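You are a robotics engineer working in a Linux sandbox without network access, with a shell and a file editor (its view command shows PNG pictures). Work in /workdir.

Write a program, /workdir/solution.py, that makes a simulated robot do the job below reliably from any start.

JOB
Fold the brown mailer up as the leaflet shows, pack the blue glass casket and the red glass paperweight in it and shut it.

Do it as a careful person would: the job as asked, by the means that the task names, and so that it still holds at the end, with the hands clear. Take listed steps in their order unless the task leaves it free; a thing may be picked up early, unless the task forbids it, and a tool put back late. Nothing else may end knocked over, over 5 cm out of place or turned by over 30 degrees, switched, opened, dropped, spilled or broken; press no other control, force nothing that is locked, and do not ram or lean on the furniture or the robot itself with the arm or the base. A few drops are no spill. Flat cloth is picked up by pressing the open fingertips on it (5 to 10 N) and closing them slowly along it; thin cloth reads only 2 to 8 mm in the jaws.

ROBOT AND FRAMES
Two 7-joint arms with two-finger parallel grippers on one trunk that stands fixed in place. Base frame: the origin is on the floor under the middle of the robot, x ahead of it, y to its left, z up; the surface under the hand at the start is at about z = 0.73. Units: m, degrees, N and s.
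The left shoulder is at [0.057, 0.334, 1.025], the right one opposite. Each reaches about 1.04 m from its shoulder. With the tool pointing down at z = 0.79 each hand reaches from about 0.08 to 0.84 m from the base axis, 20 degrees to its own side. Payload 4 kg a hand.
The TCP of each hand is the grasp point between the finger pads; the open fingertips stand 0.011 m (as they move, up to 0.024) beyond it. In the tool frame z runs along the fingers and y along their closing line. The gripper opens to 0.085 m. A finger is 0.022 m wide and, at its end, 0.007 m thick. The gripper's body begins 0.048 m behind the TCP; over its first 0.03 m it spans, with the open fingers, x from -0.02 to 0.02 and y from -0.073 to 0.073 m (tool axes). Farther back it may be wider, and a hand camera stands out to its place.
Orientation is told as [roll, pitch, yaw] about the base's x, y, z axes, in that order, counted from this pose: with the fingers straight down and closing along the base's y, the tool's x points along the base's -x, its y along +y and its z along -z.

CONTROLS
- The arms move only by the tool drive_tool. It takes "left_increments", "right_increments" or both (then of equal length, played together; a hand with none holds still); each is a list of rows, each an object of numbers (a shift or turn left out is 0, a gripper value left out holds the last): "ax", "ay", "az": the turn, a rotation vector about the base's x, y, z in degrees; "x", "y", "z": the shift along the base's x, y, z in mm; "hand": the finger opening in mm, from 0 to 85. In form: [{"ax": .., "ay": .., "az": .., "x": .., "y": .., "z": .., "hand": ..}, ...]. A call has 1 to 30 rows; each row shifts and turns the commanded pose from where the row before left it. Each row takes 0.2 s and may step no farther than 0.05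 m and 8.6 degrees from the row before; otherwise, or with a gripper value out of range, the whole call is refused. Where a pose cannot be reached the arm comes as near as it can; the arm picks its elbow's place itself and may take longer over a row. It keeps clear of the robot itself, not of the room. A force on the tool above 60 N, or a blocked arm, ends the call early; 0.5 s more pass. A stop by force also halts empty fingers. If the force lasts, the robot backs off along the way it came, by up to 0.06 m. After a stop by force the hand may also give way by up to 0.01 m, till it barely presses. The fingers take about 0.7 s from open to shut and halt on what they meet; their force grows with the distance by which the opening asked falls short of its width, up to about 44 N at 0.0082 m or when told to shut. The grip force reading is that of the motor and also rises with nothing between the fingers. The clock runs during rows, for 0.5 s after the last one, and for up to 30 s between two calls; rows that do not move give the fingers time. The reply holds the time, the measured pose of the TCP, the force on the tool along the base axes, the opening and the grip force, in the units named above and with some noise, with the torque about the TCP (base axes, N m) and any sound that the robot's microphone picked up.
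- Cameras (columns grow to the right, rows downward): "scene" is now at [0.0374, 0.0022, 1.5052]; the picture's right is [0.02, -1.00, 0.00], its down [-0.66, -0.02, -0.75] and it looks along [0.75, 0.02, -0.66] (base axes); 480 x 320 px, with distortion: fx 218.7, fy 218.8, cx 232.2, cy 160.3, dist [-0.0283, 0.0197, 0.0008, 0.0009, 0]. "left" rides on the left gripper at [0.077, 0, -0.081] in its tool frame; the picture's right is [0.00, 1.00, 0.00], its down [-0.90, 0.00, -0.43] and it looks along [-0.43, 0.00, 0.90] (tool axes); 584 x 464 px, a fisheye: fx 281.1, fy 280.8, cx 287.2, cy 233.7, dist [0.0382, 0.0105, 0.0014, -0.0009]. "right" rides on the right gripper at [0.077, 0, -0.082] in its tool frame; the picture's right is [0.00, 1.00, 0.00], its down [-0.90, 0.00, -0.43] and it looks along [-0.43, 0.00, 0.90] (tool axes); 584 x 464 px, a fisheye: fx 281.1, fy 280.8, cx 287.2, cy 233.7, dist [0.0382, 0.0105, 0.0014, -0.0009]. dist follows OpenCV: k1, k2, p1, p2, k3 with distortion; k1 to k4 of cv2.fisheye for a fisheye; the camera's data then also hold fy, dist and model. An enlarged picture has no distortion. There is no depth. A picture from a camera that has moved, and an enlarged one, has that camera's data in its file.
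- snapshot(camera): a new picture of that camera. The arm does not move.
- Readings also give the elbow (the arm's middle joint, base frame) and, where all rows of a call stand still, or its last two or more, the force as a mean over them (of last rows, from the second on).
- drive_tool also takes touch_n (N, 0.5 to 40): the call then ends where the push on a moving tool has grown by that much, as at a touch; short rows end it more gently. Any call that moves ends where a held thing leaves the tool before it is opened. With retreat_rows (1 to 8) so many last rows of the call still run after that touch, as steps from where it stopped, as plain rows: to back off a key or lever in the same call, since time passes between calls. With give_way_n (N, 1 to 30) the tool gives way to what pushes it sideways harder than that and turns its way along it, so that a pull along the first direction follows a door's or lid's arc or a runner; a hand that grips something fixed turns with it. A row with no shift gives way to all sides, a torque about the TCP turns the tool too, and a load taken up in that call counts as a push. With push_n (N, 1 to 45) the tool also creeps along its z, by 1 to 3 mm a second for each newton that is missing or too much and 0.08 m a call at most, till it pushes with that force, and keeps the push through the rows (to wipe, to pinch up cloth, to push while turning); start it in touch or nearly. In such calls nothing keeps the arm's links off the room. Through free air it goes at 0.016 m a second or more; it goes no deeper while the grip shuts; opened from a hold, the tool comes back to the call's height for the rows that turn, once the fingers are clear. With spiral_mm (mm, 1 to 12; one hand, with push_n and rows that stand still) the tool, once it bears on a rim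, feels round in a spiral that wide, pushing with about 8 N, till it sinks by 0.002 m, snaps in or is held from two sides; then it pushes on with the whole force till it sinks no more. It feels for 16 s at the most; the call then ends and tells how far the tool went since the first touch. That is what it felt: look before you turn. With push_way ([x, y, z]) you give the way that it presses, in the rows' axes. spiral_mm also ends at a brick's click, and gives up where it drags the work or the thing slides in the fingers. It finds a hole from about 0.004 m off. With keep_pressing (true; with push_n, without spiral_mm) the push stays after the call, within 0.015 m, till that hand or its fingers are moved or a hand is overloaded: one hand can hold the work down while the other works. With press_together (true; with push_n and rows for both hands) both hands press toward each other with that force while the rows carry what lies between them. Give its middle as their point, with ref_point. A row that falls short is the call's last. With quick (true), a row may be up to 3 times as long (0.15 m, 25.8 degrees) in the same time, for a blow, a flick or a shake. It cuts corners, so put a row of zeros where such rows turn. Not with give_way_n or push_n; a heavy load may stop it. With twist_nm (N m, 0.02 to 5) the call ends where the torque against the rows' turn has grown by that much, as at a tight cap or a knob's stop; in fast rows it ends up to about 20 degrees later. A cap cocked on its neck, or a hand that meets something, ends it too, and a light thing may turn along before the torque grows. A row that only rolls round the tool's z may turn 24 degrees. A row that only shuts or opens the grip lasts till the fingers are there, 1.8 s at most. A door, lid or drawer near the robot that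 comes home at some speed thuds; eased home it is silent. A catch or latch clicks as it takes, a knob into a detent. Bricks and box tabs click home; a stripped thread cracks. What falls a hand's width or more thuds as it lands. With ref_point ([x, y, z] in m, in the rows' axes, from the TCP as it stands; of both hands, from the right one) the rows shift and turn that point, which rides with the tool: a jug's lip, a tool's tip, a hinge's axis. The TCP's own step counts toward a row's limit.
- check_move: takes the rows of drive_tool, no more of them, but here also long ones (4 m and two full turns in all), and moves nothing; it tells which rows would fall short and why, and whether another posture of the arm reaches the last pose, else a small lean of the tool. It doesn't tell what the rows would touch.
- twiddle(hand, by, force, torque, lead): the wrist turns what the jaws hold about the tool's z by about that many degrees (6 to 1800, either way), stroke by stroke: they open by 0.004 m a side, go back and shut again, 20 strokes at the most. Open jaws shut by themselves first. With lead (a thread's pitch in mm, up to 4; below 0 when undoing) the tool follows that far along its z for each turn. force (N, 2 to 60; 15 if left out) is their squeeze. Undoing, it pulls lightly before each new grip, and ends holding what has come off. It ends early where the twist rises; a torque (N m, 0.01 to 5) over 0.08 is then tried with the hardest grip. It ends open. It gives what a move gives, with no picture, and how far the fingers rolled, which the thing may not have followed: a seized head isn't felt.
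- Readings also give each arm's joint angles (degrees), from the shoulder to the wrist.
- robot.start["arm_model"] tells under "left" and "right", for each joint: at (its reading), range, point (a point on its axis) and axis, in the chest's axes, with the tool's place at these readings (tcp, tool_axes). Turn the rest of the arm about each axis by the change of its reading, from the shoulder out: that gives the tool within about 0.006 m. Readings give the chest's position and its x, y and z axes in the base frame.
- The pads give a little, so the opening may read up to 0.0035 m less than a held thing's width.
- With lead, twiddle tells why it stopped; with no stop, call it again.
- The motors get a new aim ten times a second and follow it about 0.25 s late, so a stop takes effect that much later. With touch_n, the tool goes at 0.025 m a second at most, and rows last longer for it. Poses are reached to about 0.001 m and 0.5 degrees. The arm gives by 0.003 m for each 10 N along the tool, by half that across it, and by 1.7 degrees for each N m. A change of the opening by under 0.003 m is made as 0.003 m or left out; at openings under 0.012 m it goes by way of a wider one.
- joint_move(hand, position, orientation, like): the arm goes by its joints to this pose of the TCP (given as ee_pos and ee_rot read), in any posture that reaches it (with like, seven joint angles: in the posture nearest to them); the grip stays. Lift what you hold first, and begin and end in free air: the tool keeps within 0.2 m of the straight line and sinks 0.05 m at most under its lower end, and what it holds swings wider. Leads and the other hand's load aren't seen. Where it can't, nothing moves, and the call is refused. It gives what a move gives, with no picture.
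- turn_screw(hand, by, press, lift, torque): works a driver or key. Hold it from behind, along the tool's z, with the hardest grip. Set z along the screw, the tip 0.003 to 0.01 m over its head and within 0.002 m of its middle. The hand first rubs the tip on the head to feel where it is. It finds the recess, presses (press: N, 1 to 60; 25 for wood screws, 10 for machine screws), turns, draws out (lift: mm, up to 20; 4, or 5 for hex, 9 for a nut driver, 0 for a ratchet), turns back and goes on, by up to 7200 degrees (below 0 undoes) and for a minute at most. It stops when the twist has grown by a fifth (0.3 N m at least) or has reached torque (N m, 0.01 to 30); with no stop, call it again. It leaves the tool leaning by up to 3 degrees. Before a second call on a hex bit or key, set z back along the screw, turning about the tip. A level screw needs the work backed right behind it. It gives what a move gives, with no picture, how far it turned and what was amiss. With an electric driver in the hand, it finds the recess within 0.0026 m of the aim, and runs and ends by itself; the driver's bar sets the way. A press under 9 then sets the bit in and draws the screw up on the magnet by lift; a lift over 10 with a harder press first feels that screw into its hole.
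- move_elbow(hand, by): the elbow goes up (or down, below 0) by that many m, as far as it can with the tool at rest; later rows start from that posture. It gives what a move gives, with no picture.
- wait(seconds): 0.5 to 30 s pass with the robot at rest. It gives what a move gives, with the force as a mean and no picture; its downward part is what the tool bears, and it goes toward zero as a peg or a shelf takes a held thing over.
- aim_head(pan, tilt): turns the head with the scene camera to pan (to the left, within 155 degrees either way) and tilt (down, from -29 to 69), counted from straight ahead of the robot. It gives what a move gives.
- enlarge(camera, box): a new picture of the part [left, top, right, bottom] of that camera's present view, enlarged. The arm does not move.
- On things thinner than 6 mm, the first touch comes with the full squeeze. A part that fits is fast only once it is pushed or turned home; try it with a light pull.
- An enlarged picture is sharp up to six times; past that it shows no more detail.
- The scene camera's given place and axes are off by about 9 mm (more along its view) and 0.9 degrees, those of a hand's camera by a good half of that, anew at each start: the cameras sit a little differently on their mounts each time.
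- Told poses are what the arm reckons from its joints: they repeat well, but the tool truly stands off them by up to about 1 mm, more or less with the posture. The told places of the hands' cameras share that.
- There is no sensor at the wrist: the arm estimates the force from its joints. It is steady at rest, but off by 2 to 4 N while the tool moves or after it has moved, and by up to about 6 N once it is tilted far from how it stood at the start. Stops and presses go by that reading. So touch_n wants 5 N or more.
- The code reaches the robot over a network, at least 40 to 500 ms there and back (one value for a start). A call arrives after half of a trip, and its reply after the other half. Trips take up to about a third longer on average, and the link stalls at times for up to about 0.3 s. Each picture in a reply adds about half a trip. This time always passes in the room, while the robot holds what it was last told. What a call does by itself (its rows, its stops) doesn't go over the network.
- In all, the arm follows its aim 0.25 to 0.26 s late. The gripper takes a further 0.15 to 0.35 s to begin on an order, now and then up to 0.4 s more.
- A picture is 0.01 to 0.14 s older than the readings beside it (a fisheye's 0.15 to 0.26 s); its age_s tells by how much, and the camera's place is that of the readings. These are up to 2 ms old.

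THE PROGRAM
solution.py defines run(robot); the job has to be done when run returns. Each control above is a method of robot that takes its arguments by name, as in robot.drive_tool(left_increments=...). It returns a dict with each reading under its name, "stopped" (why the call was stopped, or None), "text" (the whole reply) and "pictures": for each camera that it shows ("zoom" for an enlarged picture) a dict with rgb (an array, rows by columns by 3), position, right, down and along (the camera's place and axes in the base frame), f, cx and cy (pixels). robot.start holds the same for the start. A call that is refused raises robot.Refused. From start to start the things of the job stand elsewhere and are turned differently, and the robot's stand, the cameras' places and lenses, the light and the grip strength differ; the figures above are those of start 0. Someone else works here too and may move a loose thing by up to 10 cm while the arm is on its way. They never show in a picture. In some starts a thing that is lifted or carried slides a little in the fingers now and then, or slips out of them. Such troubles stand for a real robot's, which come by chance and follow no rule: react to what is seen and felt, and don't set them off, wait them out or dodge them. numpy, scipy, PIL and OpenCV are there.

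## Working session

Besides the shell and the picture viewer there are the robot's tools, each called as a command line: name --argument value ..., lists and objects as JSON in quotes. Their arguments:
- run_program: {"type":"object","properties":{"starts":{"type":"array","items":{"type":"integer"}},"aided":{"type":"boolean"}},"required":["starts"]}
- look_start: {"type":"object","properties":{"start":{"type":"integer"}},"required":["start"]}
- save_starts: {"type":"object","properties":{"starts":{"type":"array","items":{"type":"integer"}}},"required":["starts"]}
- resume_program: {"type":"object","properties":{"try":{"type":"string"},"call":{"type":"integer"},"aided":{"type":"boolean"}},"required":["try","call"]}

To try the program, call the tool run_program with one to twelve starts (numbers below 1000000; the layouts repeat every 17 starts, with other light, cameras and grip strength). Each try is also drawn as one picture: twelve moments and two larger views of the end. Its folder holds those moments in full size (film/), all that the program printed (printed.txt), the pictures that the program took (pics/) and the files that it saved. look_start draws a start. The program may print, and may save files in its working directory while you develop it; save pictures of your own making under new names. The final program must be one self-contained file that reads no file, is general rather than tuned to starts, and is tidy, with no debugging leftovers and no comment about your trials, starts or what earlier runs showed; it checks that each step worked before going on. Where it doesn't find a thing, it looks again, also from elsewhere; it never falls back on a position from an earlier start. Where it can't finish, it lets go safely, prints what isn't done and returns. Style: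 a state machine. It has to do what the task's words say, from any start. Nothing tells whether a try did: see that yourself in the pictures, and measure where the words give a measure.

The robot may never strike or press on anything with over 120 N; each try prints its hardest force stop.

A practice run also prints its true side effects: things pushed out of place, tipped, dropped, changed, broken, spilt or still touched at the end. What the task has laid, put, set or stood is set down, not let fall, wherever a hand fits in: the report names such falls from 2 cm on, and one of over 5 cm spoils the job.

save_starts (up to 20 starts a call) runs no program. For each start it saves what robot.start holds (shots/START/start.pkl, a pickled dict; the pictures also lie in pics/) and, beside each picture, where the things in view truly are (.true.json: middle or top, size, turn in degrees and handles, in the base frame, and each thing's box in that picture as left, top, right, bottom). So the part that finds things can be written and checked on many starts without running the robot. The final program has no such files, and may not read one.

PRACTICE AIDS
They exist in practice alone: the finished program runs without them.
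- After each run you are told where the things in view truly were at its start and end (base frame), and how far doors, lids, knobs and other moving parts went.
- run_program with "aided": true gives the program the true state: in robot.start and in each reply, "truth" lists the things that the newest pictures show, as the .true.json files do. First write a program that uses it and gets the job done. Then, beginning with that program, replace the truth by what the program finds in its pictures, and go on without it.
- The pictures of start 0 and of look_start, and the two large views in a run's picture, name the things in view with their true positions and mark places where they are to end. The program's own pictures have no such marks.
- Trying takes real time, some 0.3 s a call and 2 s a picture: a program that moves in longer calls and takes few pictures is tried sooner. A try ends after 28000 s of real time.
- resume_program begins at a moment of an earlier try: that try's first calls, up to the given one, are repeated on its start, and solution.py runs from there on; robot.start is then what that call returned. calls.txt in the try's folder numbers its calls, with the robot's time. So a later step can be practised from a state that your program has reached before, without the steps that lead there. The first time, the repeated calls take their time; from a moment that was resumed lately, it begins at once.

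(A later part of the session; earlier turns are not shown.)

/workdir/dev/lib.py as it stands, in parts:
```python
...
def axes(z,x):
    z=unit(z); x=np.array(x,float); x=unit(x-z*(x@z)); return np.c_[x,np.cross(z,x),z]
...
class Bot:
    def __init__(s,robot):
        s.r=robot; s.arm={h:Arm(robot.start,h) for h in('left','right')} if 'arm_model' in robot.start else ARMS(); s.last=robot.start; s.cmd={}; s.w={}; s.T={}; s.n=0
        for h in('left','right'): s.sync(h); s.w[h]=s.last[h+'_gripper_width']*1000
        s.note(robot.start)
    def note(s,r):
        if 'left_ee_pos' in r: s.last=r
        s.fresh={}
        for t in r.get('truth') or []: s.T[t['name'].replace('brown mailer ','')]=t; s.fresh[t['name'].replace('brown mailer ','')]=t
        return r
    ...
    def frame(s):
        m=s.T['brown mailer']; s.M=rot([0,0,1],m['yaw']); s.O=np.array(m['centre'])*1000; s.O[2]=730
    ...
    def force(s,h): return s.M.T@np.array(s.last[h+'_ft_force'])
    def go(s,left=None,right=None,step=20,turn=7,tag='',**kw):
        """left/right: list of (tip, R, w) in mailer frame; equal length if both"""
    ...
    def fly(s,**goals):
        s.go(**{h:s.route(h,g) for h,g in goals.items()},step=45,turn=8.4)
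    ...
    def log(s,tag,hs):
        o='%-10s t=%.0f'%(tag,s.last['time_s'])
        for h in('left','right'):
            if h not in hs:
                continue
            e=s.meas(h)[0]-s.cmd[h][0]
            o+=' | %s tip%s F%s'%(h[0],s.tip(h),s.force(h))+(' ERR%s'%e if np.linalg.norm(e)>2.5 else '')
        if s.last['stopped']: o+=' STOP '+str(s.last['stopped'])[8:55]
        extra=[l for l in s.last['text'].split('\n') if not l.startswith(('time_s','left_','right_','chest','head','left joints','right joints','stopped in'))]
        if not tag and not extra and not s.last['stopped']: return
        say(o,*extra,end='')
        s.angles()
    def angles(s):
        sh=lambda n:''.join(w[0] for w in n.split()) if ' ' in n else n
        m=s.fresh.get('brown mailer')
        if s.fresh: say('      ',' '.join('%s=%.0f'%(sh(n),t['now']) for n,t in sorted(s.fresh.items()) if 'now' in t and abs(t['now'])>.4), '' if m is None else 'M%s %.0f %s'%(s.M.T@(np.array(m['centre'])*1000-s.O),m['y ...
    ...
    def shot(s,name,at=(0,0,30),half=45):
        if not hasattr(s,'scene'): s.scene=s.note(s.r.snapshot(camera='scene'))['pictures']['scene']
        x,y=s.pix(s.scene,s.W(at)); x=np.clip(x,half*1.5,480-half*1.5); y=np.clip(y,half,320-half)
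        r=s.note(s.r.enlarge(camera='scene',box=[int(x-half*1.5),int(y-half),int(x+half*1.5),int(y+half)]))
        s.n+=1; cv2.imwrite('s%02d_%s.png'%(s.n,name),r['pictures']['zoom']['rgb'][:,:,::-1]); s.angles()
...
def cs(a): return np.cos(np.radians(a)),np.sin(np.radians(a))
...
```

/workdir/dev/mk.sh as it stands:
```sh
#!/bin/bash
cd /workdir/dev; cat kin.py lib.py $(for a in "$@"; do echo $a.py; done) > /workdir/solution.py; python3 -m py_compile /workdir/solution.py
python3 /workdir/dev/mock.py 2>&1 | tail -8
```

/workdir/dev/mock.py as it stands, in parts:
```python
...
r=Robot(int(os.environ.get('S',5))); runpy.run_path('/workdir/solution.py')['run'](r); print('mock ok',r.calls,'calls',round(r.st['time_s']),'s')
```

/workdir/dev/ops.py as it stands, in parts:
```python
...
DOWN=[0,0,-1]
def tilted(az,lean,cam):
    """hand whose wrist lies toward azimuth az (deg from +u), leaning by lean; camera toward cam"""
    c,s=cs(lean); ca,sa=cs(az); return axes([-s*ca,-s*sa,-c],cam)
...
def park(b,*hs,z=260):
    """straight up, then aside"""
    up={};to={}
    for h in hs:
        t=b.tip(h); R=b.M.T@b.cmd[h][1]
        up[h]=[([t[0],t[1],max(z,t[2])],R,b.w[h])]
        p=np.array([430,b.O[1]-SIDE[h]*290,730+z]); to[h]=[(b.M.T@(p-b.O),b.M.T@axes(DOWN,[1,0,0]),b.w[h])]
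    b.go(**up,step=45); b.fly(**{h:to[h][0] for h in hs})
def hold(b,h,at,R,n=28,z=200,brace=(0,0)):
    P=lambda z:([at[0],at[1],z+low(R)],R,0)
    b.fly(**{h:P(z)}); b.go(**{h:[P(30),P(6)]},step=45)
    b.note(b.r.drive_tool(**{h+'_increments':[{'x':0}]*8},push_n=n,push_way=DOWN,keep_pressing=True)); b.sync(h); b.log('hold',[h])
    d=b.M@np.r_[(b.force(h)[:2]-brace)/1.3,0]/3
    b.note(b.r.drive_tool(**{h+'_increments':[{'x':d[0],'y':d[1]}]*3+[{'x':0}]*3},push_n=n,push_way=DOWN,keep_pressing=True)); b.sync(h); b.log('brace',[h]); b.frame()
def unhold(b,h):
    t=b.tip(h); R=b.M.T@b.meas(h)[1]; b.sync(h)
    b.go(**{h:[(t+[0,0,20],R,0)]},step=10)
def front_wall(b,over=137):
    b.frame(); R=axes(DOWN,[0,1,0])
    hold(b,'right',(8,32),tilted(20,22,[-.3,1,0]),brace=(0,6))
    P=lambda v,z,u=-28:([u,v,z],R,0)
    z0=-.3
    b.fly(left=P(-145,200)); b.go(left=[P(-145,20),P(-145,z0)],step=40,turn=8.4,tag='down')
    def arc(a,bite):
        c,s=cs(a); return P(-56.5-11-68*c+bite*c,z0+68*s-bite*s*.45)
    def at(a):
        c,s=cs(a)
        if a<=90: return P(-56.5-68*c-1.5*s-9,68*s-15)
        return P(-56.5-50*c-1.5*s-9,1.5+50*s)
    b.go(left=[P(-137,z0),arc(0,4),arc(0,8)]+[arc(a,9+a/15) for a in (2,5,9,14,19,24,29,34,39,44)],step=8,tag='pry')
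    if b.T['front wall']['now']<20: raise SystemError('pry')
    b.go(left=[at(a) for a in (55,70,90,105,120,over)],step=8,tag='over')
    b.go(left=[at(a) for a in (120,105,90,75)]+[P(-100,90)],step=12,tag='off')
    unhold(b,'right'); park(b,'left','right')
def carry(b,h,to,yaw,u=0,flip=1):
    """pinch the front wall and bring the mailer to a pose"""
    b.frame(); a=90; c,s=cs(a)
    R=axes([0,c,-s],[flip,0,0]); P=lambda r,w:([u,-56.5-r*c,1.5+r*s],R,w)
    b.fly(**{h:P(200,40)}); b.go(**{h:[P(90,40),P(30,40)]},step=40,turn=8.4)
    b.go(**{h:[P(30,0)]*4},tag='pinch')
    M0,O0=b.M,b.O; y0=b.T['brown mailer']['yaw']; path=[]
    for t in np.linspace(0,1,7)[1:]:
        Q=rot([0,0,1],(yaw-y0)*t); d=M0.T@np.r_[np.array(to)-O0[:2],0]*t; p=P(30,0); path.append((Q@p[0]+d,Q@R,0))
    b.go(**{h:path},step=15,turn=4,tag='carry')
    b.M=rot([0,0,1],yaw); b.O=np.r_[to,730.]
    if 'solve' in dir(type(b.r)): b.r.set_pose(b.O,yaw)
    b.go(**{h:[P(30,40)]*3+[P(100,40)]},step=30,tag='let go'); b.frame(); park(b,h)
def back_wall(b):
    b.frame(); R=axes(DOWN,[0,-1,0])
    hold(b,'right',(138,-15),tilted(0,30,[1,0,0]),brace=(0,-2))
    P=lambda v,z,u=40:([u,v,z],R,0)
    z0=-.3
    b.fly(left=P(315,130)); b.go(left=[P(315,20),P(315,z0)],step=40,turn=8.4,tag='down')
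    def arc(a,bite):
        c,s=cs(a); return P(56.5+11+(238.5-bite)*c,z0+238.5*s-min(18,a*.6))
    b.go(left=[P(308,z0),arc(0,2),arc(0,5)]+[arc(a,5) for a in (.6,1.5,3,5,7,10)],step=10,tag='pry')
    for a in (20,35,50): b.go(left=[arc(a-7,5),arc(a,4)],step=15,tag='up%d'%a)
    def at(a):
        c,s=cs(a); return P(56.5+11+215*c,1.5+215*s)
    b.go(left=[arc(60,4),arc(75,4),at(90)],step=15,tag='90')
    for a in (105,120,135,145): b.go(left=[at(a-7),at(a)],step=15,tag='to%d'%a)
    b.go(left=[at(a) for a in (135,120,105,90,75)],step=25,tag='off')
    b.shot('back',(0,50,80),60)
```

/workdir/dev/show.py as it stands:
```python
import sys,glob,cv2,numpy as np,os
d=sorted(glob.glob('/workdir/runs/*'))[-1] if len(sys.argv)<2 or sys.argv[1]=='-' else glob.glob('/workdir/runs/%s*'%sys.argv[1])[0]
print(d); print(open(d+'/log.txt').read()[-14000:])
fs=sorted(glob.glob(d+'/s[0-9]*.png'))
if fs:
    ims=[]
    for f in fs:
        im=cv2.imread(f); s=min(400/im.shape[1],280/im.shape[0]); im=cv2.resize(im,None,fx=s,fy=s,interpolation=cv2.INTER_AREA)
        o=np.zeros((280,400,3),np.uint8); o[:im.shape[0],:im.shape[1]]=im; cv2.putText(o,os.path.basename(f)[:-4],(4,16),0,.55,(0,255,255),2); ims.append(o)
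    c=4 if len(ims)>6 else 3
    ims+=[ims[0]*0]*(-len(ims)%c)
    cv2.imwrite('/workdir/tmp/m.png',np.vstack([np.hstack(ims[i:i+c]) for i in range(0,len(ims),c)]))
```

run_program --starts '[5]' --aided true

```text
start 5: the program crashed; ended at 84 s after 28 calls; force stops 1, the hardest at 60 N; side effects: post box right side is still touched; picture: runs/022_start5/film.png
truly, at the start (base frame, m): brown mailer middle [0.465, 0.213, 0.731], turned -93.0 degrees; blue glass casket middle [0.581, -0.246, 0.752], turned -134.0 degrees; brown mailer inside top [0.469, 0.213, 0.733], turned -93.0 degrees; red glass paperweight middle [0.513, -0.166, 0.75], turned 124.0 degrees; brown mailer left back ear middle [0.561, 0.318, 0.731], turned to 0.0 degrees (shut 90.0, open 0.0); brown mailer left wall top middle [0.475, 0.373, 0.731], turned to 0.0 degrees (shut 90.0, open 0.0); brown mailer left lid wing middle [0.65, 0.304, 0.731], turned to 0.0 degrees (shut 90.0, open 0.0); brown mailer left inner wall middle [0.477, 0.409, 0.731], turned to 0.0 degrees (shut 90.0, open 0.0); brown mailer left outer wall middle [0.473, 0.335, 0.731], turned to -0.0 degrees (shut 90.0, open 0.0); brown mailer back wall middle [0.556, 0.208, 0.731], turned to -0.0 degrees (shut 90.0, open 0.0); brown mailer lid middle [0.645, 0.202, 0.731], turned to -0.0 degrees (shut 90.0, open 0.0); brown mailer left front ear middle [0.383, 0.328, 0.731], turned to -0.0 degrees (shut 90.0, open 0.0); brown mailer tuck flap middle [0.729, 0.197, 0.731], turned to -0.0 degrees (shut 90.0, open 0.0); brown mailer right inner wall middle [0.454, 0.017, 0.731], turned to 0.0 degrees (shut 90.0, open 0.0); order board middle [0.552, -0.212, 0.735], turned -140.0 degrees; brown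 mailer front wall middle [0.375, 0.218, 0.731], turned to 0.0 degrees (shut 90.0, open 0.0)
truly, at the end (base frame, m): brown mailer middle [0.472, 0.215, 0.732], turned -95.0 degrees; blue glass casket middle [0.581, -0.246, 0.752], turned -134.0 degrees; brown mailer inside top [0.476, 0.215, 0.733], turned -95.0 degrees; red glass paperweight middle [0.513, -0.166, 0.75], turned 124.0 degrees; brown mailer right wall top middle [0.458, 0.056, 0.731], turned to 1.2 degrees (shut 90.0, open 0.0); brown mailer right outer wall middle [0.461, 0.093, 0.731], turned to -0.1 degrees (shut 90.0, open 0.0); brown mailer right inner wall middle [0.454, 0.02, 0.732], turned to -0.0 degrees (shut 90.0, open 0.0); brown mailer right front ear middle [0.375, 0.114, 0.743], turned to 0.0 degrees (shut 90.0, open 0.0); brown mailer right back ear middle [0.551, 0.098, 0.732], turned to 0.0 degrees (shut 90.0, open 0.0); mailer leaflet middle [0.878, 0.184, 0.863], turned -89.0 degrees; brown mailer tuck flap middle [0.736, 0.191, 0.732], turned to 0.0 degrees (shut 90.0, open 0.0); brown mailer front wall middle [0.385, 0.223, 0.743], turned to 20.7 degrees (shut 90.0, open 0.0); brown mailer back wall middle [0.562, 0.207, 0.732], turned to -0.0 degrees (shut 90.0, open 0.0); brown mailer lid middle [0.651, 0.199, 0.732], turned to -0.0 degrees (shut 90.0, open 0.0); brown mailer right lid wing middle [0.641, 0.097, 0.732], turned to 0.0 degrees (shut 90.0, open 0.0); brown mailer left lid wing middle [0.66, 0.301, 0.732], turned to 0.0 degrees (shut 90.0, open 0.0)
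truly, parts that move: brown mailer left back ear turns from 90 (shut) to 0 (open) degrees: 0 at the start, 0 to 0.4 on the way, 0.4 at the end; brown mailer left wall top turns from 90 (shut) to 0 (open) degrees: 0 at the start, 0 to 0 on the way, -0 at the end; brown mailer left lid wing turns from 90 (shut) to 0 (open) degrees: 0 at the start, 0 to 0 on the way, 0 at the end; brown mailer left inner wall turns from 90 (shut) to 0 (open) degrees: 0 at the start, 0 to 0 on the way, -0 at the end; brown mailer left outer wall turns from 90 (shut) to 0 (open) degrees: -0 at the start, -0 to -0 on the way, 0 at the end; brown mailer back wall turns from 90 (shut) to 0 (open) degrees: -0 at the start, -0 to -0 on the way, -0 at the end; brown mailer lid turns from 90 (shut) to 0 (open) degrees: -0 at the start, -0 to -0 on the way, -0 at the end; brown mailer left front ear turns from 90 (shut) to 0 (open) degrees: -0 at the start, -0 to -0 on the way, -0 at the end
Traceback (most recent call last):
  File "solution.py", line 227, in run
    back_wall(b)
    ~~~~~~~~~^^^
  File "solution.py", line 211, in back_wall
    b.fly(left=P(315,130)); b.go(left=[P(315,20),P(315,z0)],step=40,turn=8.4,tag='down')
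    ~~~~~^^^^^^^^^^^^^^^^^
  File "solution.py", line 96, in fly
    s.go(**{h:s.route(h,g) for h,g in goals.items()},step=45,turn=8.4)
    ~~~~^^^^^^^^^^^^^^^^^^^^^^^^^^^^^^^^^^^^^^^^^^^^^^^^^^^^^^^^^^^^^^
  File "solution.py", line 83, in go
    if 'out of reach' in r['text']: s.log(tag,list(rows)); say(s.last['left_joint angles'],s.last['right_joint angles']); raise SystemError('reach')
                                                                                                                          ^^^^^^^^^^^^^^^^^^^^^^^^^^
SystemError: reach
```

```bash
cd /workdir; python3 dev/show.py | cut -c1-250
```

```text
/workdir/runs/022_start5
home       t=9 | l tip[-204.   -55.7  258.7] F[-1.8  1.   0.8]        M[0. 0. 1.] -93 0
    [-21.2, 11.9, -8.4, 102.3, 1.8, 66.0, 12.4]
home       t=17 | r tip[534.1 -16.8 259.2] F[-0.6 -1.1  2.1]        M[0. 0. 1.] -93 0
    [-1.9, 10.4, -4.1, 103.9, 0.9, 65.9, -2.4]
hold       t=26 | r tip[ 5.1 35.3  2.6] F[ 8.6 -7.6 27.6]        M[-3.2  2.8  1. ] -93 0
brace      t=28 | r tip[ 5.2 35.4  2.7] F[-5.5  5.5 27.1]        M[-3.1  1.8  1. ] -93 0
down       t=33 | l tip[ -27.9 -144.3   -0.4] F[-1.   0.5  2.3]        M[0. 0. 1.] -93 0
pry        t=37 | l tip[ -29.1 -117.9   44.3] F[ -0.7 -16.5   8.7] ERR[-9.4  1.4  1. ]       fw=41 M[-0.1  1.   1. ] -94 0
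over       t=38 | l tip[ -29.3 -116.2   43.4] F[-1.7  0.4  0.3] STOP in row 3 (right hand): the force on the tool pa stops so far: 1, the hardest at 60 N       fw=21 M[0.7 5.  1. ] -95 0
off        t=42 | l tip[ -28.3 -102.4   89.8] F[-1.   0.8 -0.8] stops so far: 1, the hardest at 60 N       fw=21 M[0.7 5.  1. ] -95 0
           t=44 | r tip[ 8.8 34.2 21.2] F[ 0.  -0.1  0.2] ERR[ 0.1 -0.1 -3. ] stops so far: 1, the hardest at 60 N       fw=21 M[0.7 5.  1. ] -95 0
           t=46 | l tip[ -28.  -104.   259.6] F[ 0.  -0.8  0.4] | r tip[  8.9  34.  258.3] F[-0.5 -1.3  0.9] stops so far: 1, the hardest at 60 N       fw=21 M[0.7 5.  1. ] -95 0
           t=49 | l tip[-287.9  -54.7  259.4] F[-0.8  0.3  0.2] ERR[-2.4  0.5 -0.6] | r tip[291.1 -22.9 257.5] F[-0.3  0.4 -0.6] ERR[-1.1  0.6 -2.5] stops so far: 1, the hardest at 60 N        M[0.7 5.  1. ] -95 0
        M[0.7 5.  1. ] -95 0
           t=55 | l tip[-31.1 -59.  200.2] F[-2.1 -1.3  1.2] ERR[-2.3  1.3 -1.3] stops so far: 1, the hardest at 60 N       fw=21 M[0. 0. 1.] -95 0
           t=56 | l tip[-31.4 -59.1  30.9] F[-0.4 -0.4  0.6] ERR[-2.3  1.6 -0.6] stops so far: 1, the hardest at 60 N       fw=21 M[0. 0. 1.] -95 0
pinch      t=58 | l tip[-31.2 -58.8  30.2] F[-0.7  0.3  0.5] ERR[-2.1  1.4 -1.3] stops so far: 1, the hardest at 60 N       fw=21 M[0. 0. 1.] -95 0
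carry      t=61 | l tip[-20.  -99.5  30. ] F[0.1 0.3 1.5] ERR[-1.9  1.4 -1.5] stops so far: 1, the hardest at 60 N       fw=21 M[0. 0. 1.] -95 0
let go     t=63 | l tip[-32.  -58.1 100.1] F[0.5 1.5 0.2] ERR[-2.4  0.7 -1.4] stops so far: 1, the hardest at 60 N       fw=21 M[47.   6.1  1. ] -95 0
           t=65 | l tip[ -20.1 -102.4  258.4] F[-1.5 -0.   0.8] ERR[-2.3  1.  -1.6] stops so far: 1, the hardest at 60 N       fw=21 M[0. 0. 1.] -95 0
           t=68 | l tip[-285.3  -68.8  258.8] F[ 0.5  0.7 -0.7] stops so far: 1, the hardest at 60 N        M[0. 0. 1.] -95 0
           t=72 | r tip[137.3 -14.6 202.2] F[ 0.  -0.4  0.8] ERR[ 0.5  0.7 -3.3] stops so far: 1, the hardest at 60 N       fw=21 M[0. 0. 1.] -95 0
           t=74 | r tip[137.1 -15.2   8.8] F[-0.5 -1.5  1.2] ERR[-0.1  0.9 -2.7] stops so far: 1, the hardest at 60 N       fw=21 M[0. 0. 1.] -95 0
hold       t=76 | r tip[136.8 -15.    7.3] F[ 4.7 -4.7 27.3] stops so far: 1, the hardest at 60 N       fw=21 rwt=1 M[0. 0. 2.] -95 0
brace      t=78 | r tip[136.8 -15.    7.4] F[-0.9 -1.4 28.2] stops so far: 1, the hardest at 60 N       fw=21 rwt=1 M[0. 0. 2.] -95 0
           t=84 | l tip[ 18.7 288.9 138. ] F[-0.8 -1.4  0.5] left hand out of reach, approached as far as the arm can: row 23 (row 23: joint 4 at its end (1 is at the shoulder); short by 0.012 m and 4.0 degrees) stops so far: 1, the hardest at 60 N  
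[12.5, 76.1, -24.8, 1.2, 24.6, 102.4, 160.5] [17.3, 50.5, -23.3, 107.5, -50.6, 9.0, -75.4]
```

```bash
cd /workdir; sed -n 1,14p runs/022_start5/calls.txt | cut -c1-330; python3 - <<'E'
s=open('/workdir/dev/lib.py').read()
s=s.replace("'left joints','right joints','stopped in'","'left joints','right joints','stopped in','stops so far'")
s=s.replace("str(s.last['stopped'])[8:55]","str(s.last['stopped'])[8:200]")
s=s.replace("        for h in('left','right'):\n            if h not in hs:\n                continue\n","        for h in('left','right'):\n            if h not in hs:\n                if np.linalg.norm(s.force(h))>8: o+=' | %s F%s'%(h[0],s.force(h))\n                continue\n")
s=s.replace("+(' ERR%s'%e if np.linalg.norm(e)>2.5 else '')","+(' ERR%s'%(s.M.T@e) if np.linalg.norm(e)>4 else '')")
open('/workdir/dev/lib.py','w').write(s)
E
ls runs/022_start5/film
```

```text
1 9.3 s joint_move
2 17.4 s joint_move
3 22.1 s drive_tool
4 23.8 s drive_tool
5 26.2 s drive_tool
6 28.1 s drive_tool
7 31.2 s drive_tool
8 33.3 s drive_tool
9 36.8 s drive_tool
10 38.0 s drive_tool
11 42.2 s drive_tool
12 44.0 s drive_tool
13 46.1 s drive_tool
14 49.2 s drive_tool
00_0s.png
01_9s.png
02_24s.png
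03_31s.png
04_37s.png
05_42s.png
06_49s.png
07_55s.png
08_61s.png
09_68s.png
10_84s.png
11_84s.png
```

View /workdir/runs/022_start5/film/04_37s.png

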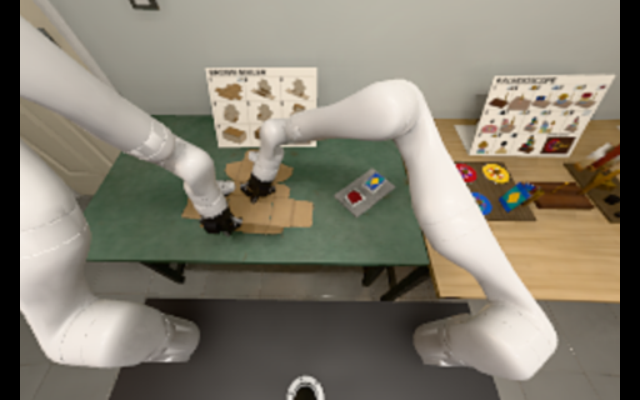

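```bash
cd /workdir; python3 - <<'E'
s=open('/workdir/dev/ops.py').read()
i=s.index("def front_wall"); j=s.index("def carry")
s=s[:i]+'''def sweep(a,r,bite,lap,h=11):
    """finger's middle (out from the hinge, up) that holds a flap of length r at angle a; lap: how far below the edge the tip is"""
    c,s=cs(a)
    if a<=90: return r*c+1.5*s+h-bite, -.5+r*s-lap
    return (r-lap)*c+1.5*s+h-bite, 1.5+(r-lap)*s-1.5*c
def front_wall(b,over=137):
    b.frame(); R=axes(DOWN,[0,1,0])
    hold(b,'right',(5,32),tilted(20,22,[-.3,1,0]),n=24,brace=(0,4))
    P=lambda d,z,u=-28:([u,-56.5-d,z],R,0)
    at=lambda a:P(*sweep(a,68,np.interp(a,[0,15,45,70,90],[7,7,4.5,3.5,2]),np.interp(a,[0,55,90],[0,2,16])))
    b.fly(left=P(89,200)); b.go(left=[P(89,20),P(89,-.5)],step=40,turn=8.4,tag='down')
    b.go(left=[P(78,-.5)]+[at(a) for a in (0,2,5,9,14,20,27,35,45)],step=8,tag='pry')
    if b.T['front wall']['now']<20 and not MOCK(b): raise SystemError('pry')
    b.go(left=[at(a) for a in (55,65,77,90)],step=8,tag='90')
    b.go(left=[at(a) for a in (105,120,over)],step=8,tag='over')
    b.go(left=[at(a) for a in (120,105,90,75)]+[P(45,90)],step=12,tag='off')
    unhold(b,'right'); park(b,'left','right')
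def MOCK(b): return 'solve' in dir(type(b.r))
'''+s[j:]
i=s.index("def back_wall")
s=s[:i]+'''def back_wall(b):
    b.frame(); R=axes(DOWN,[0,-1,0])
    hold(b,'right',(138,-15),tilted(0,30,[1,0,0]),n=24,brace=(0,-2))
    P=lambda d,z,u=40:([u,56.5+d,z],R,0)
    at=lambda a:P(*sweep(a,238.5,np.interp(a,[0,15,45,90],[5,5,3,2]),np.interp(a,[0,10,50,90],[0,0,6,22])))
    b.fly(left=P(259,130)); b.go(left=[P(259,20),P(259,-.5)],step=40,turn=8.4,tag='down')
    b.go(left=[P(249,-.5)]+[at(a) for a in (0,.6,1.5,3,5,7,10)],step=10,tag='pry')
    for a in (20,35,50,70,90,105,120,135,145): b.go(left=[at(a-10),at(a-5),at(a)],step=15,tag='to%d'%a)
    b.go(left=[at(a) for a in (135,120,105,90,75)],step=25,tag='off')
    b.shot('back',(0,50,80),60)
'''
open('/workdir/dev/ops.py','w').write(s)
s=open('/workdir/dev/lib.py').read()
s=s.replace("                break\n","                if r['stopped'] and 'touch_n' not in kw: s.log(tag,list(rows)); raise SystemError('stop')\n                break\n",1)
open('/workdir/dev/lib.py','w').write(s)
E
dev/mk.sh ops e12 | tail -4
```

```text
mock ok 42 calls 84 s
```

run_program --starts '[5]' --aided true

```text
start 5: the program crashed; ended at 36 s after 9 calls; force stops 0; side effects: post box is still touched; picture: runs/023_start5/film.png
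truly, at the start (base frame, m): brown mailer middle [0.465, 0.213, 0.731], turned -93.0 degrees; blue glass casket middle [0.581, -0.246, 0.752], turned -134.0 degrees; brown mailer inside top [0.469, 0.213, 0.733], turned -93.0 degrees; red glass paperweight middle [0.513, -0.166, 0.75], turned 124.0 degrees; brown mailer left back ear middle [0.561, 0.318, 0.731], turned to 0.0 degrees (shut 90.0, open 0.0); brown mailer left wall top middle [0.475, 0.373, 0.731], turned to 0.0 degrees (shut 90.0, open 0.0); brown mailer left lid wing middle [0.65, 0.304, 0.731], turned to 0.0 degrees (shut 90.0, open 0.0); brown mailer left inner wall middle [0.477, 0.409, 0.731], turned to 0.0 degrees (shut 90.0, open 0.0); brown mailer left outer wall middle [0.473, 0.335, 0.731], turned to -0.0 degrees (shut 90.0, open 0.0); brown mailer back wall middle [0.556, 0.208, 0.731], turned to -0.0 degrees (shut 90.0, open 0.0); brown mailer lid middle [0.645, 0.202, 0.731], turned to -0.0 degrees (shut 90.0, open 0.0); brown mailer left front ear middle [0.383, 0.328, 0.731], turned to -0.0 degrees (shut 90.0, open 0.0); brown mailer tuck flap middle [0.729, 0.197, 0.731], turned to -0.0 degrees (shut 90.0, open 0.0); brown mailer right inner wall middle [0.454, 0.017, 0.731], turned to 0.0 degrees (shut 90.0, open 0.0); order board middle [0.552, -0.212, 0.735], turned -140.0 degrees; brown mailer front wall middle [0.375, 0.218, 0.731], turned to 0.0 degrees (shut 90.0, open 0.0)
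truly, at the end (base frame, m): brown mailer middle [0.467, 0.215, 0.731], turned -94.0 degrees; blue glass casket middle [0.581, -0.246, 0.752], turned -134.0 degrees; brown mailer inside top [0.471, 0.215, 0.733], turned -94.0 degrees; red glass paperweight middle [0.513, -0.166, 0.75], turned 124.0 degrees; brown mailer back wall middle [0.557, 0.209, 0.731], turned to 0.0 degrees (shut 90.0, open 0.0); brown mailer front wall middle [0.377, 0.22, 0.734], turned to 4.4 degrees (shut 90.0, open 0.0); brown mailer left front ear middle [0.385, 0.33, 0.734], turned to 0.0 degrees (shut 90.0, open 0.0); brown mailer right back ear middle [0.549, 0.099, 0.732], turned to 0.0 degrees (shut 90.0, open 0.0); brown mailer right outer wall middle [0.459, 0.093, 0.731], turned to 0.0 degrees (shut 90.0, open 0.0); brown mailer left back ear middle [0.563, 0.319, 0.732], turned to 0.0 degrees (shut 90.0, open 0.0); brown mailer left outer wall middle [0.475, 0.337, 0.731], turned to 0.0 degrees (shut 90.0, open 0.0); brown mailer lid middle [0.646, 0.204, 0.732], turned to -0.0 degrees (shut 90.0, open 0.0); brown mailer right wall top middle [0.457, 0.055, 0.732], turned to -0.0 degrees (shut 90.0, open 0.0); brown mailer right front ear middle [0.371, 0.111, 0.734], turned to 0.0 degrees (shut 90.0, open 0.0); brown mailer right lid wing middle [0.64, 0.102, 0.732], turned to 0.0 degrees (shut 90.0, open 0.0); brown mailer left wall top middle [0.477, 0.374, 0.732], turned to -0.0 degrees (shut 90.0, open 0.0)
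truly, parts that move: brown mailer left back ear turns from 90 (shut) to 0 (open) degrees: 0 at the start, 0 to 0 on the way, 0 at the end; brown mailer left wall top turns from 90 (shut) to 0 (open) degrees: 0 at the start, 0 to 0 on the way, -0 at the end; brown mailer left lid wing turns from 90 (shut) to 0 (open) degrees: 0 at the start, 0 to 0 on the way, 0 at the end; brown mailer left inner wall turns from 90 (shut) to 0 (open) degrees: 0 at the start, 0 to 0 on the way, 0 at the end; brown mailer left outer wall turns from 90 (shut) to 0 (open) degrees: -0 at the start, -0 to -0 on the way, 0 at the end; brown mailer back wall turns from 90 (shut) to 0 (open) degrees: -0 at the start, -0 to -0 on the way, 0 at the end; brown mailer lid turns from 90 (shut) to 0 (open) degrees: -0 at the start, -0 to -0 on the way, -0 at the end; brown mailer left front ear turns from 90 (shut) to 0 (open) degrees: -0 at the start, -0 to -0 on the way, 0 at the end
Traceback (most recent call last):
  File "solution.py", line 222, in run
    front_wall(b); b.shot('front',(0,0,30))
    ~~~~~~~~~~^^^
  File "solution.py", line 190, in front_wall
    if b.T['front wall']['now']<20 and not MOCK(b): raise SystemError('pry')
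                                                    ^^^^^^^^^^^^^^^^^^^^^^^^
SystemError: pry
```

```bash
cd /workdir; python3 dev/show.py | cut -c1-250 | tail -n +6
```

```text
hold       t=26 | r tip[ 2.3 34.1  2.9] F[ 6.8 -6.5 24.3]        M[-2.1  1.9  1. ] -93 0
brace      t=27 | r tip[ 2.2 34.1  3. ] F[-2.3  3.9 23.8]        M[-2.1  1.9  1. ] -93 0
down       t=32 | l tip[ -28.2 -145.1   -0. ] F[-0.   0.3  2.1] | r F[-2.1  3.7 24.2]        M[0. 0. 1.] -93 0
pry        t=36 | l tip[ -27.9 -111.4   46.5] F[-0.1 -0.7  0. ] | r F[-2.2  3.8 24.1]       fw=4 M[0. 0. 1.] -94 0
```

```bash
cd /workdir; python3 - <<'E'
s=open('/workdir/dev/ops.py').read()
i=s.index("def sweep"); j=s.index("def MOCK")
s=s[:i]+'''class Flap:
    """finger poses for a flap of length r whose hinge is at point o (on the table), lying out along unit vector d"""
    def __init__(s,o,d,r,cam): s.o=np.r_[o,0.]; s.d=np.r_[d,0.]; s.r=r; s.cam=cam
    def nose(s,out,z,lean=0):
        """leading bottom corner of the finger at (out, z); lean>0: hand leans over the flap"""
        c,sn=cs(lean); R=axes(s.d*sn+[0,0,-c],s.d*s.cam)
        return s.o+s.d*(out+11*c)+[0,0,z+11*sn],R,0
    def at(s,a,bite,lap=0,lean=0):
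        c,sn=cs(a)
        if a<=90: return s.nose(s.r*c+1.5*sn-bite*c**.5,-.5+s.r*sn-lap,lean)
        return s.nose((s.r-lap)*c+1.5*sn,1.5+(s.r-lap)*sn-1.5*c,lean)
def front_wall(b,over=137):
    b.frame(); F=Flap((-28,-56.5),(0,-1),68,-1)
    hold(b,'right',(5,32),tilted(20,22,[-.3,1,0]),n=24,brace=(0,4))
    b.fly(left=F.nose(78,200,10)); b.go(left=[F.nose(78,20,10),F.nose(78,-1,10)],step=40,turn=8.4,tag='down')
    b.go(left=[F.nose(67,-1,10)]+[F.at(a,9,0,10) for a in (0,2,5,9,14,20,27,35)],step=8,tag='pry')
    b.go(left=[F.nose(76,38,10),F.nose(76,0)],step=15,tag='again')
    if b.T['front wall']['now']<4 and not MOCK(b): raise SystemError('pry')
    b.go(left=[F.nose(66,0)]+[F.at(a,6,10) for a in (9,14,20,27,35,45)],step=8,tag='45')
    b.go(left=[F.at(55,5,10),F.at(65,5,11),F.at(77,5,13),F.at(90,0,16)],step=8,tag='90')
    b.go(left=[F.at(a,0,16) for a in (105,120,over)],step=8,tag='over')
    b.go(left=[F.at(a,0,16) for a in (120,105,90,75)]+[F.nose(35,90)],step=12,tag='off')
    unhold(b,'right'); park(b,'left','right')
'''+s[j:]
i=s.index("def back_wall")
s=s[:i]+'''def back_wall(b):
    b.frame(); F=Flap((40,56.5),(0,1),238.5,-1)
    hold(b,'right',(138,-15),tilted(0,30,[1,0,0]),n=24,brace=(0,-2))
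    b.fly(left=F.nose(249,130,12)); b.go(left=[F.nose(249,20,12),F.nose(249,-1,12)],step=40,turn=8.4,tag='down')
    b.go(left=[F.nose(238,-1,12)]+[F.at(a,5,0,12) for a in (0,.6,1.5,3,5,7,10)],step=10,tag='pry')
    b.go(left=[F.at(a,5,0,12) for a in (14,18,22,26,30)],step=15,tag='pry')
    b.go(left=[F.nose(230,119,12),F.nose(248,60,12),F.nose(248,0,12)],step=25,tag='again')
    b.go(left=[F.nose(238,0,12)]+[F.at(a,5,25,12) for a in (7,10,15)],step=15,tag='re')
    for a in (35,50,70,90,105,120,135,145): b.go(left=[F.at(x,4,25,np.interp(x,[15,50],[12,0])) for x in (a-10,a-5,a)],step=15,tag='to%d'%a)
    b.go(left=[F.at(a,0,25) for a in (135,120,105,90,75)],step=25,tag='off')
    b.shot('back',(0,50,80),60)
'''
open('/workdir/dev/ops.py','w').write(s)
E
dev/mk.sh ops e12 | tail -4
```

```text
mock ok 46 calls 94 s
```

run_program --starts '[5]' --aided true

```text
start 5: the program ran to its end; ended at 120 s after 46 calls; force stops 0; side effects: post box right side is still touched; picture: runs/024_start5/film.png
truly, at the start (base frame, m): brown mailer middle [0.465, 0.213, 0.731], turned -93.0 degrees; blue glass casket middle [0.581, -0.246, 0.752], turned -134.0 degrees; brown mailer inside top [0.469, 0.213, 0.733], turned -93.0 degrees; red glass paperweight middle [0.513, -0.166, 0.75], turned 124.0 degrees; brown mailer left back ear middle [0.561, 0.318, 0.731], turned to 0.0 degrees (shut 90.0, open 0.0); brown mailer left wall top middle [0.475, 0.373, 0.731], turned to 0.0 degrees (shut 90.0, open 0.0); brown mailer left lid wing middle [0.65, 0.304, 0.731], turned to 0.0 degrees (shut 90.0, open 0.0); brown mailer left inner wall middle [0.477, 0.409, 0.731], turned to 0.0 degrees (shut 90.0, open 0.0); brown mailer left outer wall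 middle [0.473, 0.335, 0.731], turned to -0.0 degrees (shut 90.0, open 0.0); brown mailer back wall middle [0.556, 0.208, 0.731], turned to -0.0 degrees (shut 90.0, open 0.0); brown mailer lid middle [0.645, 0.202, 0.731], turned to -0.0 degrees (shut 90.0, open 0.0); brown mailer left front ear middle [0.383, 0.328, 0.731], turned to -0.0 degrees (shut 90.0, open 0.0); brown mailer tuck flap middle [0.729, 0.197, 0.731], turned to -0.0 degrees (shut 90.0, open 0.0); brown mailer right inner wall middle [0.454, 0.017, 0.731], turned to 0.0 degrees (shut 90.0, open 0.0); order board middle [0.552, -0.212, 0.735], turned -140.0 degrees; brown mailer front wall middle [0.375, 0.218, 0.731], turned to 0.0 degrees (shut 90.0, open 0.0)
truly, at the end (base frame, m): brown mailer middle [0.433, 0.205, 0.732], turned -86.0 degrees; blue glass casket middle [0.581, -0.246, 0.752], turned -134.0 degrees; brown mailer inside top [0.437, 0.206, 0.733], turned -86.0 degrees; red glass paperweight middle [0.513, -0.166, 0.75], turned 124.0 degrees; brown mailer right wall top middle [0.446, 0.046, 0.731], turned to 1.9 degrees (shut 90.0, open 0.0); brown mailer right outer wall middle [0.443, 0.083, 0.731], turned to -0.2 degrees (shut 90.0, open 0.0); brown mailer right inner wall middle [0.448, 0.009, 0.733], turned to 0.1 degrees (shut 90.0, open 0.0); brown mailer right front ear middle [0.365, 0.09, 0.757], turned to -0.2 degrees (shut 90.0, open 0.0); brown mailer right back ear middle [0.53, 0.103, 0.734], turned to 0.4 degrees (shut 90.0, open 0.0); brown mailer front wall middle [0.356, 0.199, 0.758], turned to 52.1 degrees (shut 90.0, open 0.0); brown mailer back wall middle [0.523, 0.212, 0.734], turned to 4.6 degrees (shut 90.0, open 0.0); brown mailer right lid wing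 middle [0.615, 0.117, 0.76], turned to 0.1 degrees (shut 90.0, open 0.0); brown mailer tuck flap middle [0.684, 0.225, 0.795], turned to 0.8 degrees (shut 90.0, open 0.0); brown mailer lid middle [0.607, 0.219, 0.76], turned to 19.7 degrees (shut 90.0, open 0.0); brown mailer left lid wing middle [0.599, 0.321, 0.76], turned to -0.0 degrees (shut 90.0, open 0.0); brown mailer left front ear middle [0.348, 0.309, 0.757], turned to -0.2 degrees (shut 90.0, open 0.0)
truly, parts that move: brown mailer left back ear turns from 90 (shut) to 0 (open) degrees: 0 at the start, 0 to 0.4 on the way, 0.4 at the end; brown mailer left wall top turns from 90 (shut) to 0 (open) degrees: 0 at the start, -0.1 to 0 on the way, -0.1 at the end; brown mailer left lid wing turns from 90 (shut) to 0 (open) degrees: 0 at the start, 0 to 0 on the way, -0 at the end; brown mailer left inner wall turns from 90 (shut) to 0 (open) degrees: 0 at the start, 0 to 0 on the way, 0 at the end; brown mailer left outer wall turns from 90 (shut) to 0 (open) degrees: -0 at the start, -0 to 0.2 on the way, 0.1 at the end; brown mailer back wall turns from 90 (shut) to 0 (open) degrees: -0 at the start, -0.9 to 24.1 on the way, 4.6 at the end; brown mailer lid turns from 90 (shut) to 0 (open) degrees: -0 at the start, -0 to 57.1 on the way, 19.7 at the end; brown mailer left front ear turns from 90 (shut) to 0 (open) degrees: -0 at the start, -0.2 to 0.1 on the way, -0.2 at the end
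```

```bash
cd /workdir; python3 dev/show.py | cut -c1-250 | tail -n +6
```

```text
hold       t=26 | r tip[ 2.3 34.1  2.9] F[ 6.8 -6.5 24.3]        M[-2.1  1.9  1. ] -93 0
brace      t=27 | r tip[ 2.2 34.1  3. ] F[-2.3  3.9 23.8]        M[-2.1  1.9  1. ] -93 0
down       t=32 | l tip[ -28.6 -145.3    1.4] F[-1.6 -0.7  4. ] | r F[-2.1  3.7 24.1]        M[0. 0. 1.] -93 0
pry        t=36 | l tip[ -29.1 -122.7   40.1] F[-0.8 -9.8  2.5] ERR[-1.1 -6.6 -0.4] | r F[-2.6  4.2 24.5]       fw=34 M[-0.1  1.   1. ] -94 0
again      t=38 | l tip[ -28.9 -143.6   -0.1] F[-1.2  0.2  1.9] | r F[-2.6  4.1 24.8]       fw=11 M[-0.1  1.   1. ] -94 0
45         t=40 | l tip[ -28.6 -114.8   36.8] F[-1.  -4.8  0.4] | r F[-2.4  3.9 24.7]       fw=46 M[-0.1  1.   1. ] -94 0
90         t=43 | l tip[-28.1 -69.9  51.8] F[-0.2 -4.   1.5] | r F[-2.3  3.7 24.8]       fw=88 M[-0.1  1.   1. ] -94 0
over       t=45 | l tip[-28.1 -31.8  38.7] F[-1.  -4.3  2.5] | r F[-2.4  3.9 24.9]       fw=134 M[-0.1  1.   1. ] -94 0
off        t=48 | l tip[ -27.7 -103.3   89.8] F[-1.8  0.9  0.8] | r F[-2.4  3.9 24.9]       fw=68 M[-0.1  1.   1. ] -94 0
       fw=67 M[ 3.3 -4.8  2. ] -94 0
pinch      t=63 | l tip[-30.5 -58.3  30.5] F[-0.1 -0.7  1.1]       fw=52 M[ 2.2 11.2  2. ] -94 0
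carry      t=66 | l tip[-24.3 -88.5  30.9] F[-1.2  2.1  1.3]       fw=42 M[ 4.6 -8.7  2. ] -91 0
let go     t=68 | l tip[-31.  -57.2 101.4] F[-1.4  0.  -0.2]       fw=52 M[ 37.9 -27.8   2. ] -88 0
hold       t=81 | r tip[141.3 -23.8   7.6] F[ 2.7 -2.6 23.9]       fw=52 rwt=2 M[-1.  0.  2.] -88 0
brace      t=83 | r tip[141.3 -23.8   7.7] F[ 0.3 -2.1 24.6]       fw=52 rwt=2 M[-1.  0.  2.] -88 0
down       t=90 | l tip[ 42.9 315.4   1.7] F[-0.7  1.8  5.9] | r F[ 0.1 -2.  24.1]       fw=52 rwt=2 M[0. 0. 2.] -88 0
pry        t=93 | l tip[ 36.8 301.2  43.8] F[-3.4  8.9  1.3] ERR[-3.2  3.5  0.6] | r F[ 0.4 -3.3 23.7]       bw=4 fw=52 lid=8 rwt=2 tf=4 M[-1.1 -3.   2. ] -87 0
pry        t=96 | l tip[ 40.1 270.5 119. ] F[-2.1  5.4  2. ] | r F[ 0.5 -3.4 23.8]       bw=12 fw=52 lid=22 rbe=0 row=1 rwt=2 tf=7 M[-1.1 -3.   3. ] -87 1
again      t=98 | l tip[ 43.1 314.2   1.8] F[-1.1 -0.4  4. ] | r F[ 0.4 -3.2 23.6]       fw=52 lid=4 rwt=2 M[-1.1 -3.   2. ] -87 0
re         t=100 | l tip[ 37.4 298.4  39.7] F[-3.5 10.8  1.5] ERR[-2.6  4.9  1.1] | r F[ 0.5 -3.8 23.9]       fw=52 lid=16 rwt=2 tf=4 M[-1.2 -6.   2. ] -86 0
to35       t=102 | l tip[ 40.5 260.8 110.9] F[-1.2  4.6  2.3] | r F[ 0.6 -3.9 24.1]       bw=7 fw=52 lid=32 rwt=2 tf=8 M[-1.2 -6.   2. ] -86 0
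to50       t=104 | l tip[ 41.8 217.9 155.4] F[-1.2  3.4  0.6] | r F[ 0.6 -3.8 24.4]       bw=17 fw=52 lid=39 rwt=2 tf=7 M[-1.2 -6.   2. ] -86 0
to70       t=107 | l tip[ 41.4 146.7 196.4] F[-0.5  2.1  1.5] | r F[ 0.4 -3.7 24. ]       bw=24 fw=52 lid=57 rwt=2 tf=6 M[-1.2 -6.   2. ] -86 0
to90       t=109 | l tip[ 40.7  67.7 211.3] F[-0.4  2.4 -0.2] | r F[ 0.3 -3.6 23.7]       bw=5 fw=52 lid=20 rwt=2 tf=1 M[-1.2 -6.   2. ] -86 0
to105      t=111 | l tip[ 40.8  12.8 205.7] F[-1.1  1.2  1. ] | r F[ 0.2 -3.7 23.2]       bw=5 fw=52 lid=20 rwt=2 M[-1.2 -6.   2. ] -86 0
to120      t=113 | l tip[ 41.7 -39.8 184.2] F[-1.5  2.   2.3] | r F[ 0.3 -3.6 23.8]       bw=5 fw=52 lid=20 rwt=2 M[-1.2 -6.   2. ] -86 0
to135      t=115 | l tip[ 40.8 -83.5 151.4] F[-1.6  0.6  2.2] | r F[ 0.5 -3.6 23.9]       bw=5 fw=52 lid=20 rwt=2 M[-1.2 -6.   2. ] -86 0
to145      t=116 | l tip[  40.5 -108.1  123.2] F[-1.9  1.9  1.1] | r F[ 0.5 -3.6 23.6]       bw=5 fw=52 lid=20 rwt=2 M[-1.2 -6.   2. ] -86 0
off        t=120 | l tip[ 41.6 129.1 202.6] F[-1.4 -1.6  0.5] | r F[ 0.5 -3.4 24.2]       bw=5 fw=52 lid=20 rwt=2 tf=1 M[-1.2 -6.   2. ] -86 0
       bw=5 fw=52 lid=20 rwt=2 tf=1 M[-1.2 -6.   2. ] -86 0
```

```bash
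cd /workdir; sed -n 9,16p runs/024_start5/calls.txt; cat > dev/e14.py <<'E'
def run(robot):
    b=Bot(robot); b.frame(); F=Flap((-28,-56.5),(0,-1),68,-1); b.log('start',['left'])
    def cyc(a,dwell=0,back=55):
        b.go(left=[F.at(x,0,16) for x in np.linspace(max(90,a-45),a,4)],step=8,tag='to%d'%a)
        if dwell: b.note(robot.wait(seconds=dwell)); b.log('dwell%d'%dwell,['left'])
        b.go(left=[F.at(x,0,16) for x in np.linspace(a,back,6)[1:]],step=14,tag='off')
    cyc(115,0,45); cyc(115,0,45); cyc(115,0,45); cyc(115,5,45); cyc(115,25,45)
    cyc(135,15); cyc(135); cyc(150); cyc(150,10); cyc(165,0,80)
    b.note(robot.wait(seconds=30)); b.angles()
E
dev/mk.sh ops e14 | tail -3
```

```text
9 35.8 s drive_tool
10 37.6 s drive_tool
11 40.5 s drive_tool
12 42.8 s drive_tool
13 44.8 s drive_tool
14 47.9 s drive_tool
15 49.1 s drive_tool
16 51.1 s drive_tool
UNREACH left [0.4 0.2 0.8] [  36.  103.  129.   96.  -65.  115. -173.] [('run', 233), ('cyc', 229), ('go', 80)]
UNREACH left [0.4 0.2 0.8] [  57.   95.  111.  118.  -85.  111. -173.] [('run', 233), ('cyc', 231), ('go', 80)]
mock ok 26 calls 61 s
```

resume_program --try "024_start5" --call 12 --aided true

```text
start 5: the program ran to its end; ended at 187 s after 25 calls; force stops 0; side effects: post box is still touched; picture: runs/025_start5/film.png
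truly, at the start (base frame, m): brown mailer middle [0.465, 0.213, 0.731], turned -93.0 degrees; blue glass casket middle [0.581, -0.246, 0.752], turned -134.0 degrees; brown mailer inside top [0.469, 0.213, 0.733], turned -93.0 degrees; red glass paperweight middle [0.513, -0.166, 0.75], turned 124.0 degrees; brown mailer left back ear middle [0.561, 0.318, 0.731], turned to 0.0 degrees (shut 90.0, open 0.0); brown mailer left wall top middle [0.475, 0.373, 0.731], turned to 0.0 degrees (shut 90.0, open 0.0); brown mailer left lid wing middle [0.65, 0.304, 0.731], turned to 0.0 degrees (shut 90.0, open 0.0); brown mailer left inner wall middle [0.477, 0.409, 0.731], turned to 0.0 degrees (shut 90.0, open 0.0); brown mailer left outer wall middle [0.473, 0.335, 0.731], turned to -0.0 degrees (shut 90.0, open 0.0); brown mailer back wall middle [0.556, 0.208, 0.731], turned to -0.0 degrees (shut 90.0, open 0.0); brown mailer lid middle [0.645, 0.202, 0.731], turned to -0.0 degrees (shut 90.0, open 0.0); brown mailer left front ear middle [0.383, 0.328, 0.731], turned to -0.0 degrees (shut 90.0, open 0.0); brown mailer tuck flap middle [0.729, 0.197, 0.731], turned to -0.0 degrees (shut 90.0, open 0.0); brown mailer right inner wall middle [0.454, 0.017, 0.731], turned to 0.0 degrees (shut 90.0, open 0.0); order board middle [0.552, -0.212, 0.735], turned -140.0 degrees; brown mailer front wall middle [0.375, 0.218, 0.731], turned to 0.0 degrees (shut 90.0, open 0.0)
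truly, at the end (base frame, m): brown mailer middle [0.467, 0.215, 0.731], turned -94.0 degrees; blue glass casket middle [0.581, -0.246, 0.752], turned -134.0 degrees; brown mailer inside top [0.471, 0.214, 0.733], turned -94.0 degrees; red glass paperweight middle [0.513, -0.166, 0.75], turned 124.0 degrees; brown mailer front wall middle [0.411, 0.219, 0.765], turned to 90.0 degrees (shut 90.0, open 0.0); brown mailer back wall middle [0.557, 0.208, 0.731], turned to 0.0 degrees (shut 90.0, open 0.0); brown mailer left front ear middle [0.404, 0.325, 0.764], turned to -34.0 degrees (shut 90.0, open 0.0); brown mailer right back ear middle [0.548, 0.099, 0.732], turned to 0.0 degrees (shut 90.0, open 0.0); brown mailer right outer wall middle [0.458, 0.092, 0.732], turned to 0.0 degrees (shut 90.0, open 0.0); brown mailer left back ear middle [0.564, 0.318, 0.732], turned to 0.1 degrees (shut 90.0, open 0.0); brown mailer right front ear middle [0.389, 0.114, 0.764], turned to -34.0 degrees (shut 90.0, open 0.0); brown mailer left outer wall middle [0.476, 0.337, 0.732], turned to 0.0 degrees (shut 90.0, open 0.0); brown mailer lid middle [0.646, 0.202, 0.732], turned to -0.0 degrees (shut 90.0, open 0.0); brown mailer right wall top middle [0.456, 0.055, 0.732], turned to -0.0 degrees (shut 90.0, open 0.0); brown mailer left wall top middle [0.478, 0.374, 0.732], turned to -0.0 degrees (shut 90.0, open 0.0); brown mailer right lid wing middle [0.639, 0.1, 0.732], turned to -0.0 degrees (shut 90.0, open 0.0)
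truly, parts that move: brown mailer left back ear turns from 90 (shut) to 0 (open) degrees: 0 at the start, 0 to 0.2 on the way, 0.1 at the end; brown mailer left wall top turns from 90 (shut) to 0 (open) degrees: 0 at the start, 0 to 0 on the way, -0 at the end; brown mailer left lid wing turns from 90 (shut) to 0 (open) degrees: 0 at the start, 0 to 0 on the way, 0 at the end; brown mailer left inner wall turns from 90 (shut) to 0 (open) degrees: 0 at the start, 0 to 0 on the way, 0 at the end; brown mailer left outer wall turns from 90 (shut) to 0 (open) degrees: -0 at the start, -0 to 0.1 on the way, 0 at the end; brown mailer back wall turns from 90 (shut) to 0 (open) degrees: -0 at the start, -0 to -0 on the way, 0 at the end; brown mailer lid turns from 90 (shut) to 0 (open) degrees: -0 at the start, -0 to -0 on the way, -0 at the end; brown mailer left front ear turns from 90 (shut) to 0 (open) degrees: -0 at the start, -52.2 to 0.1 on the way, -34 at the end
```

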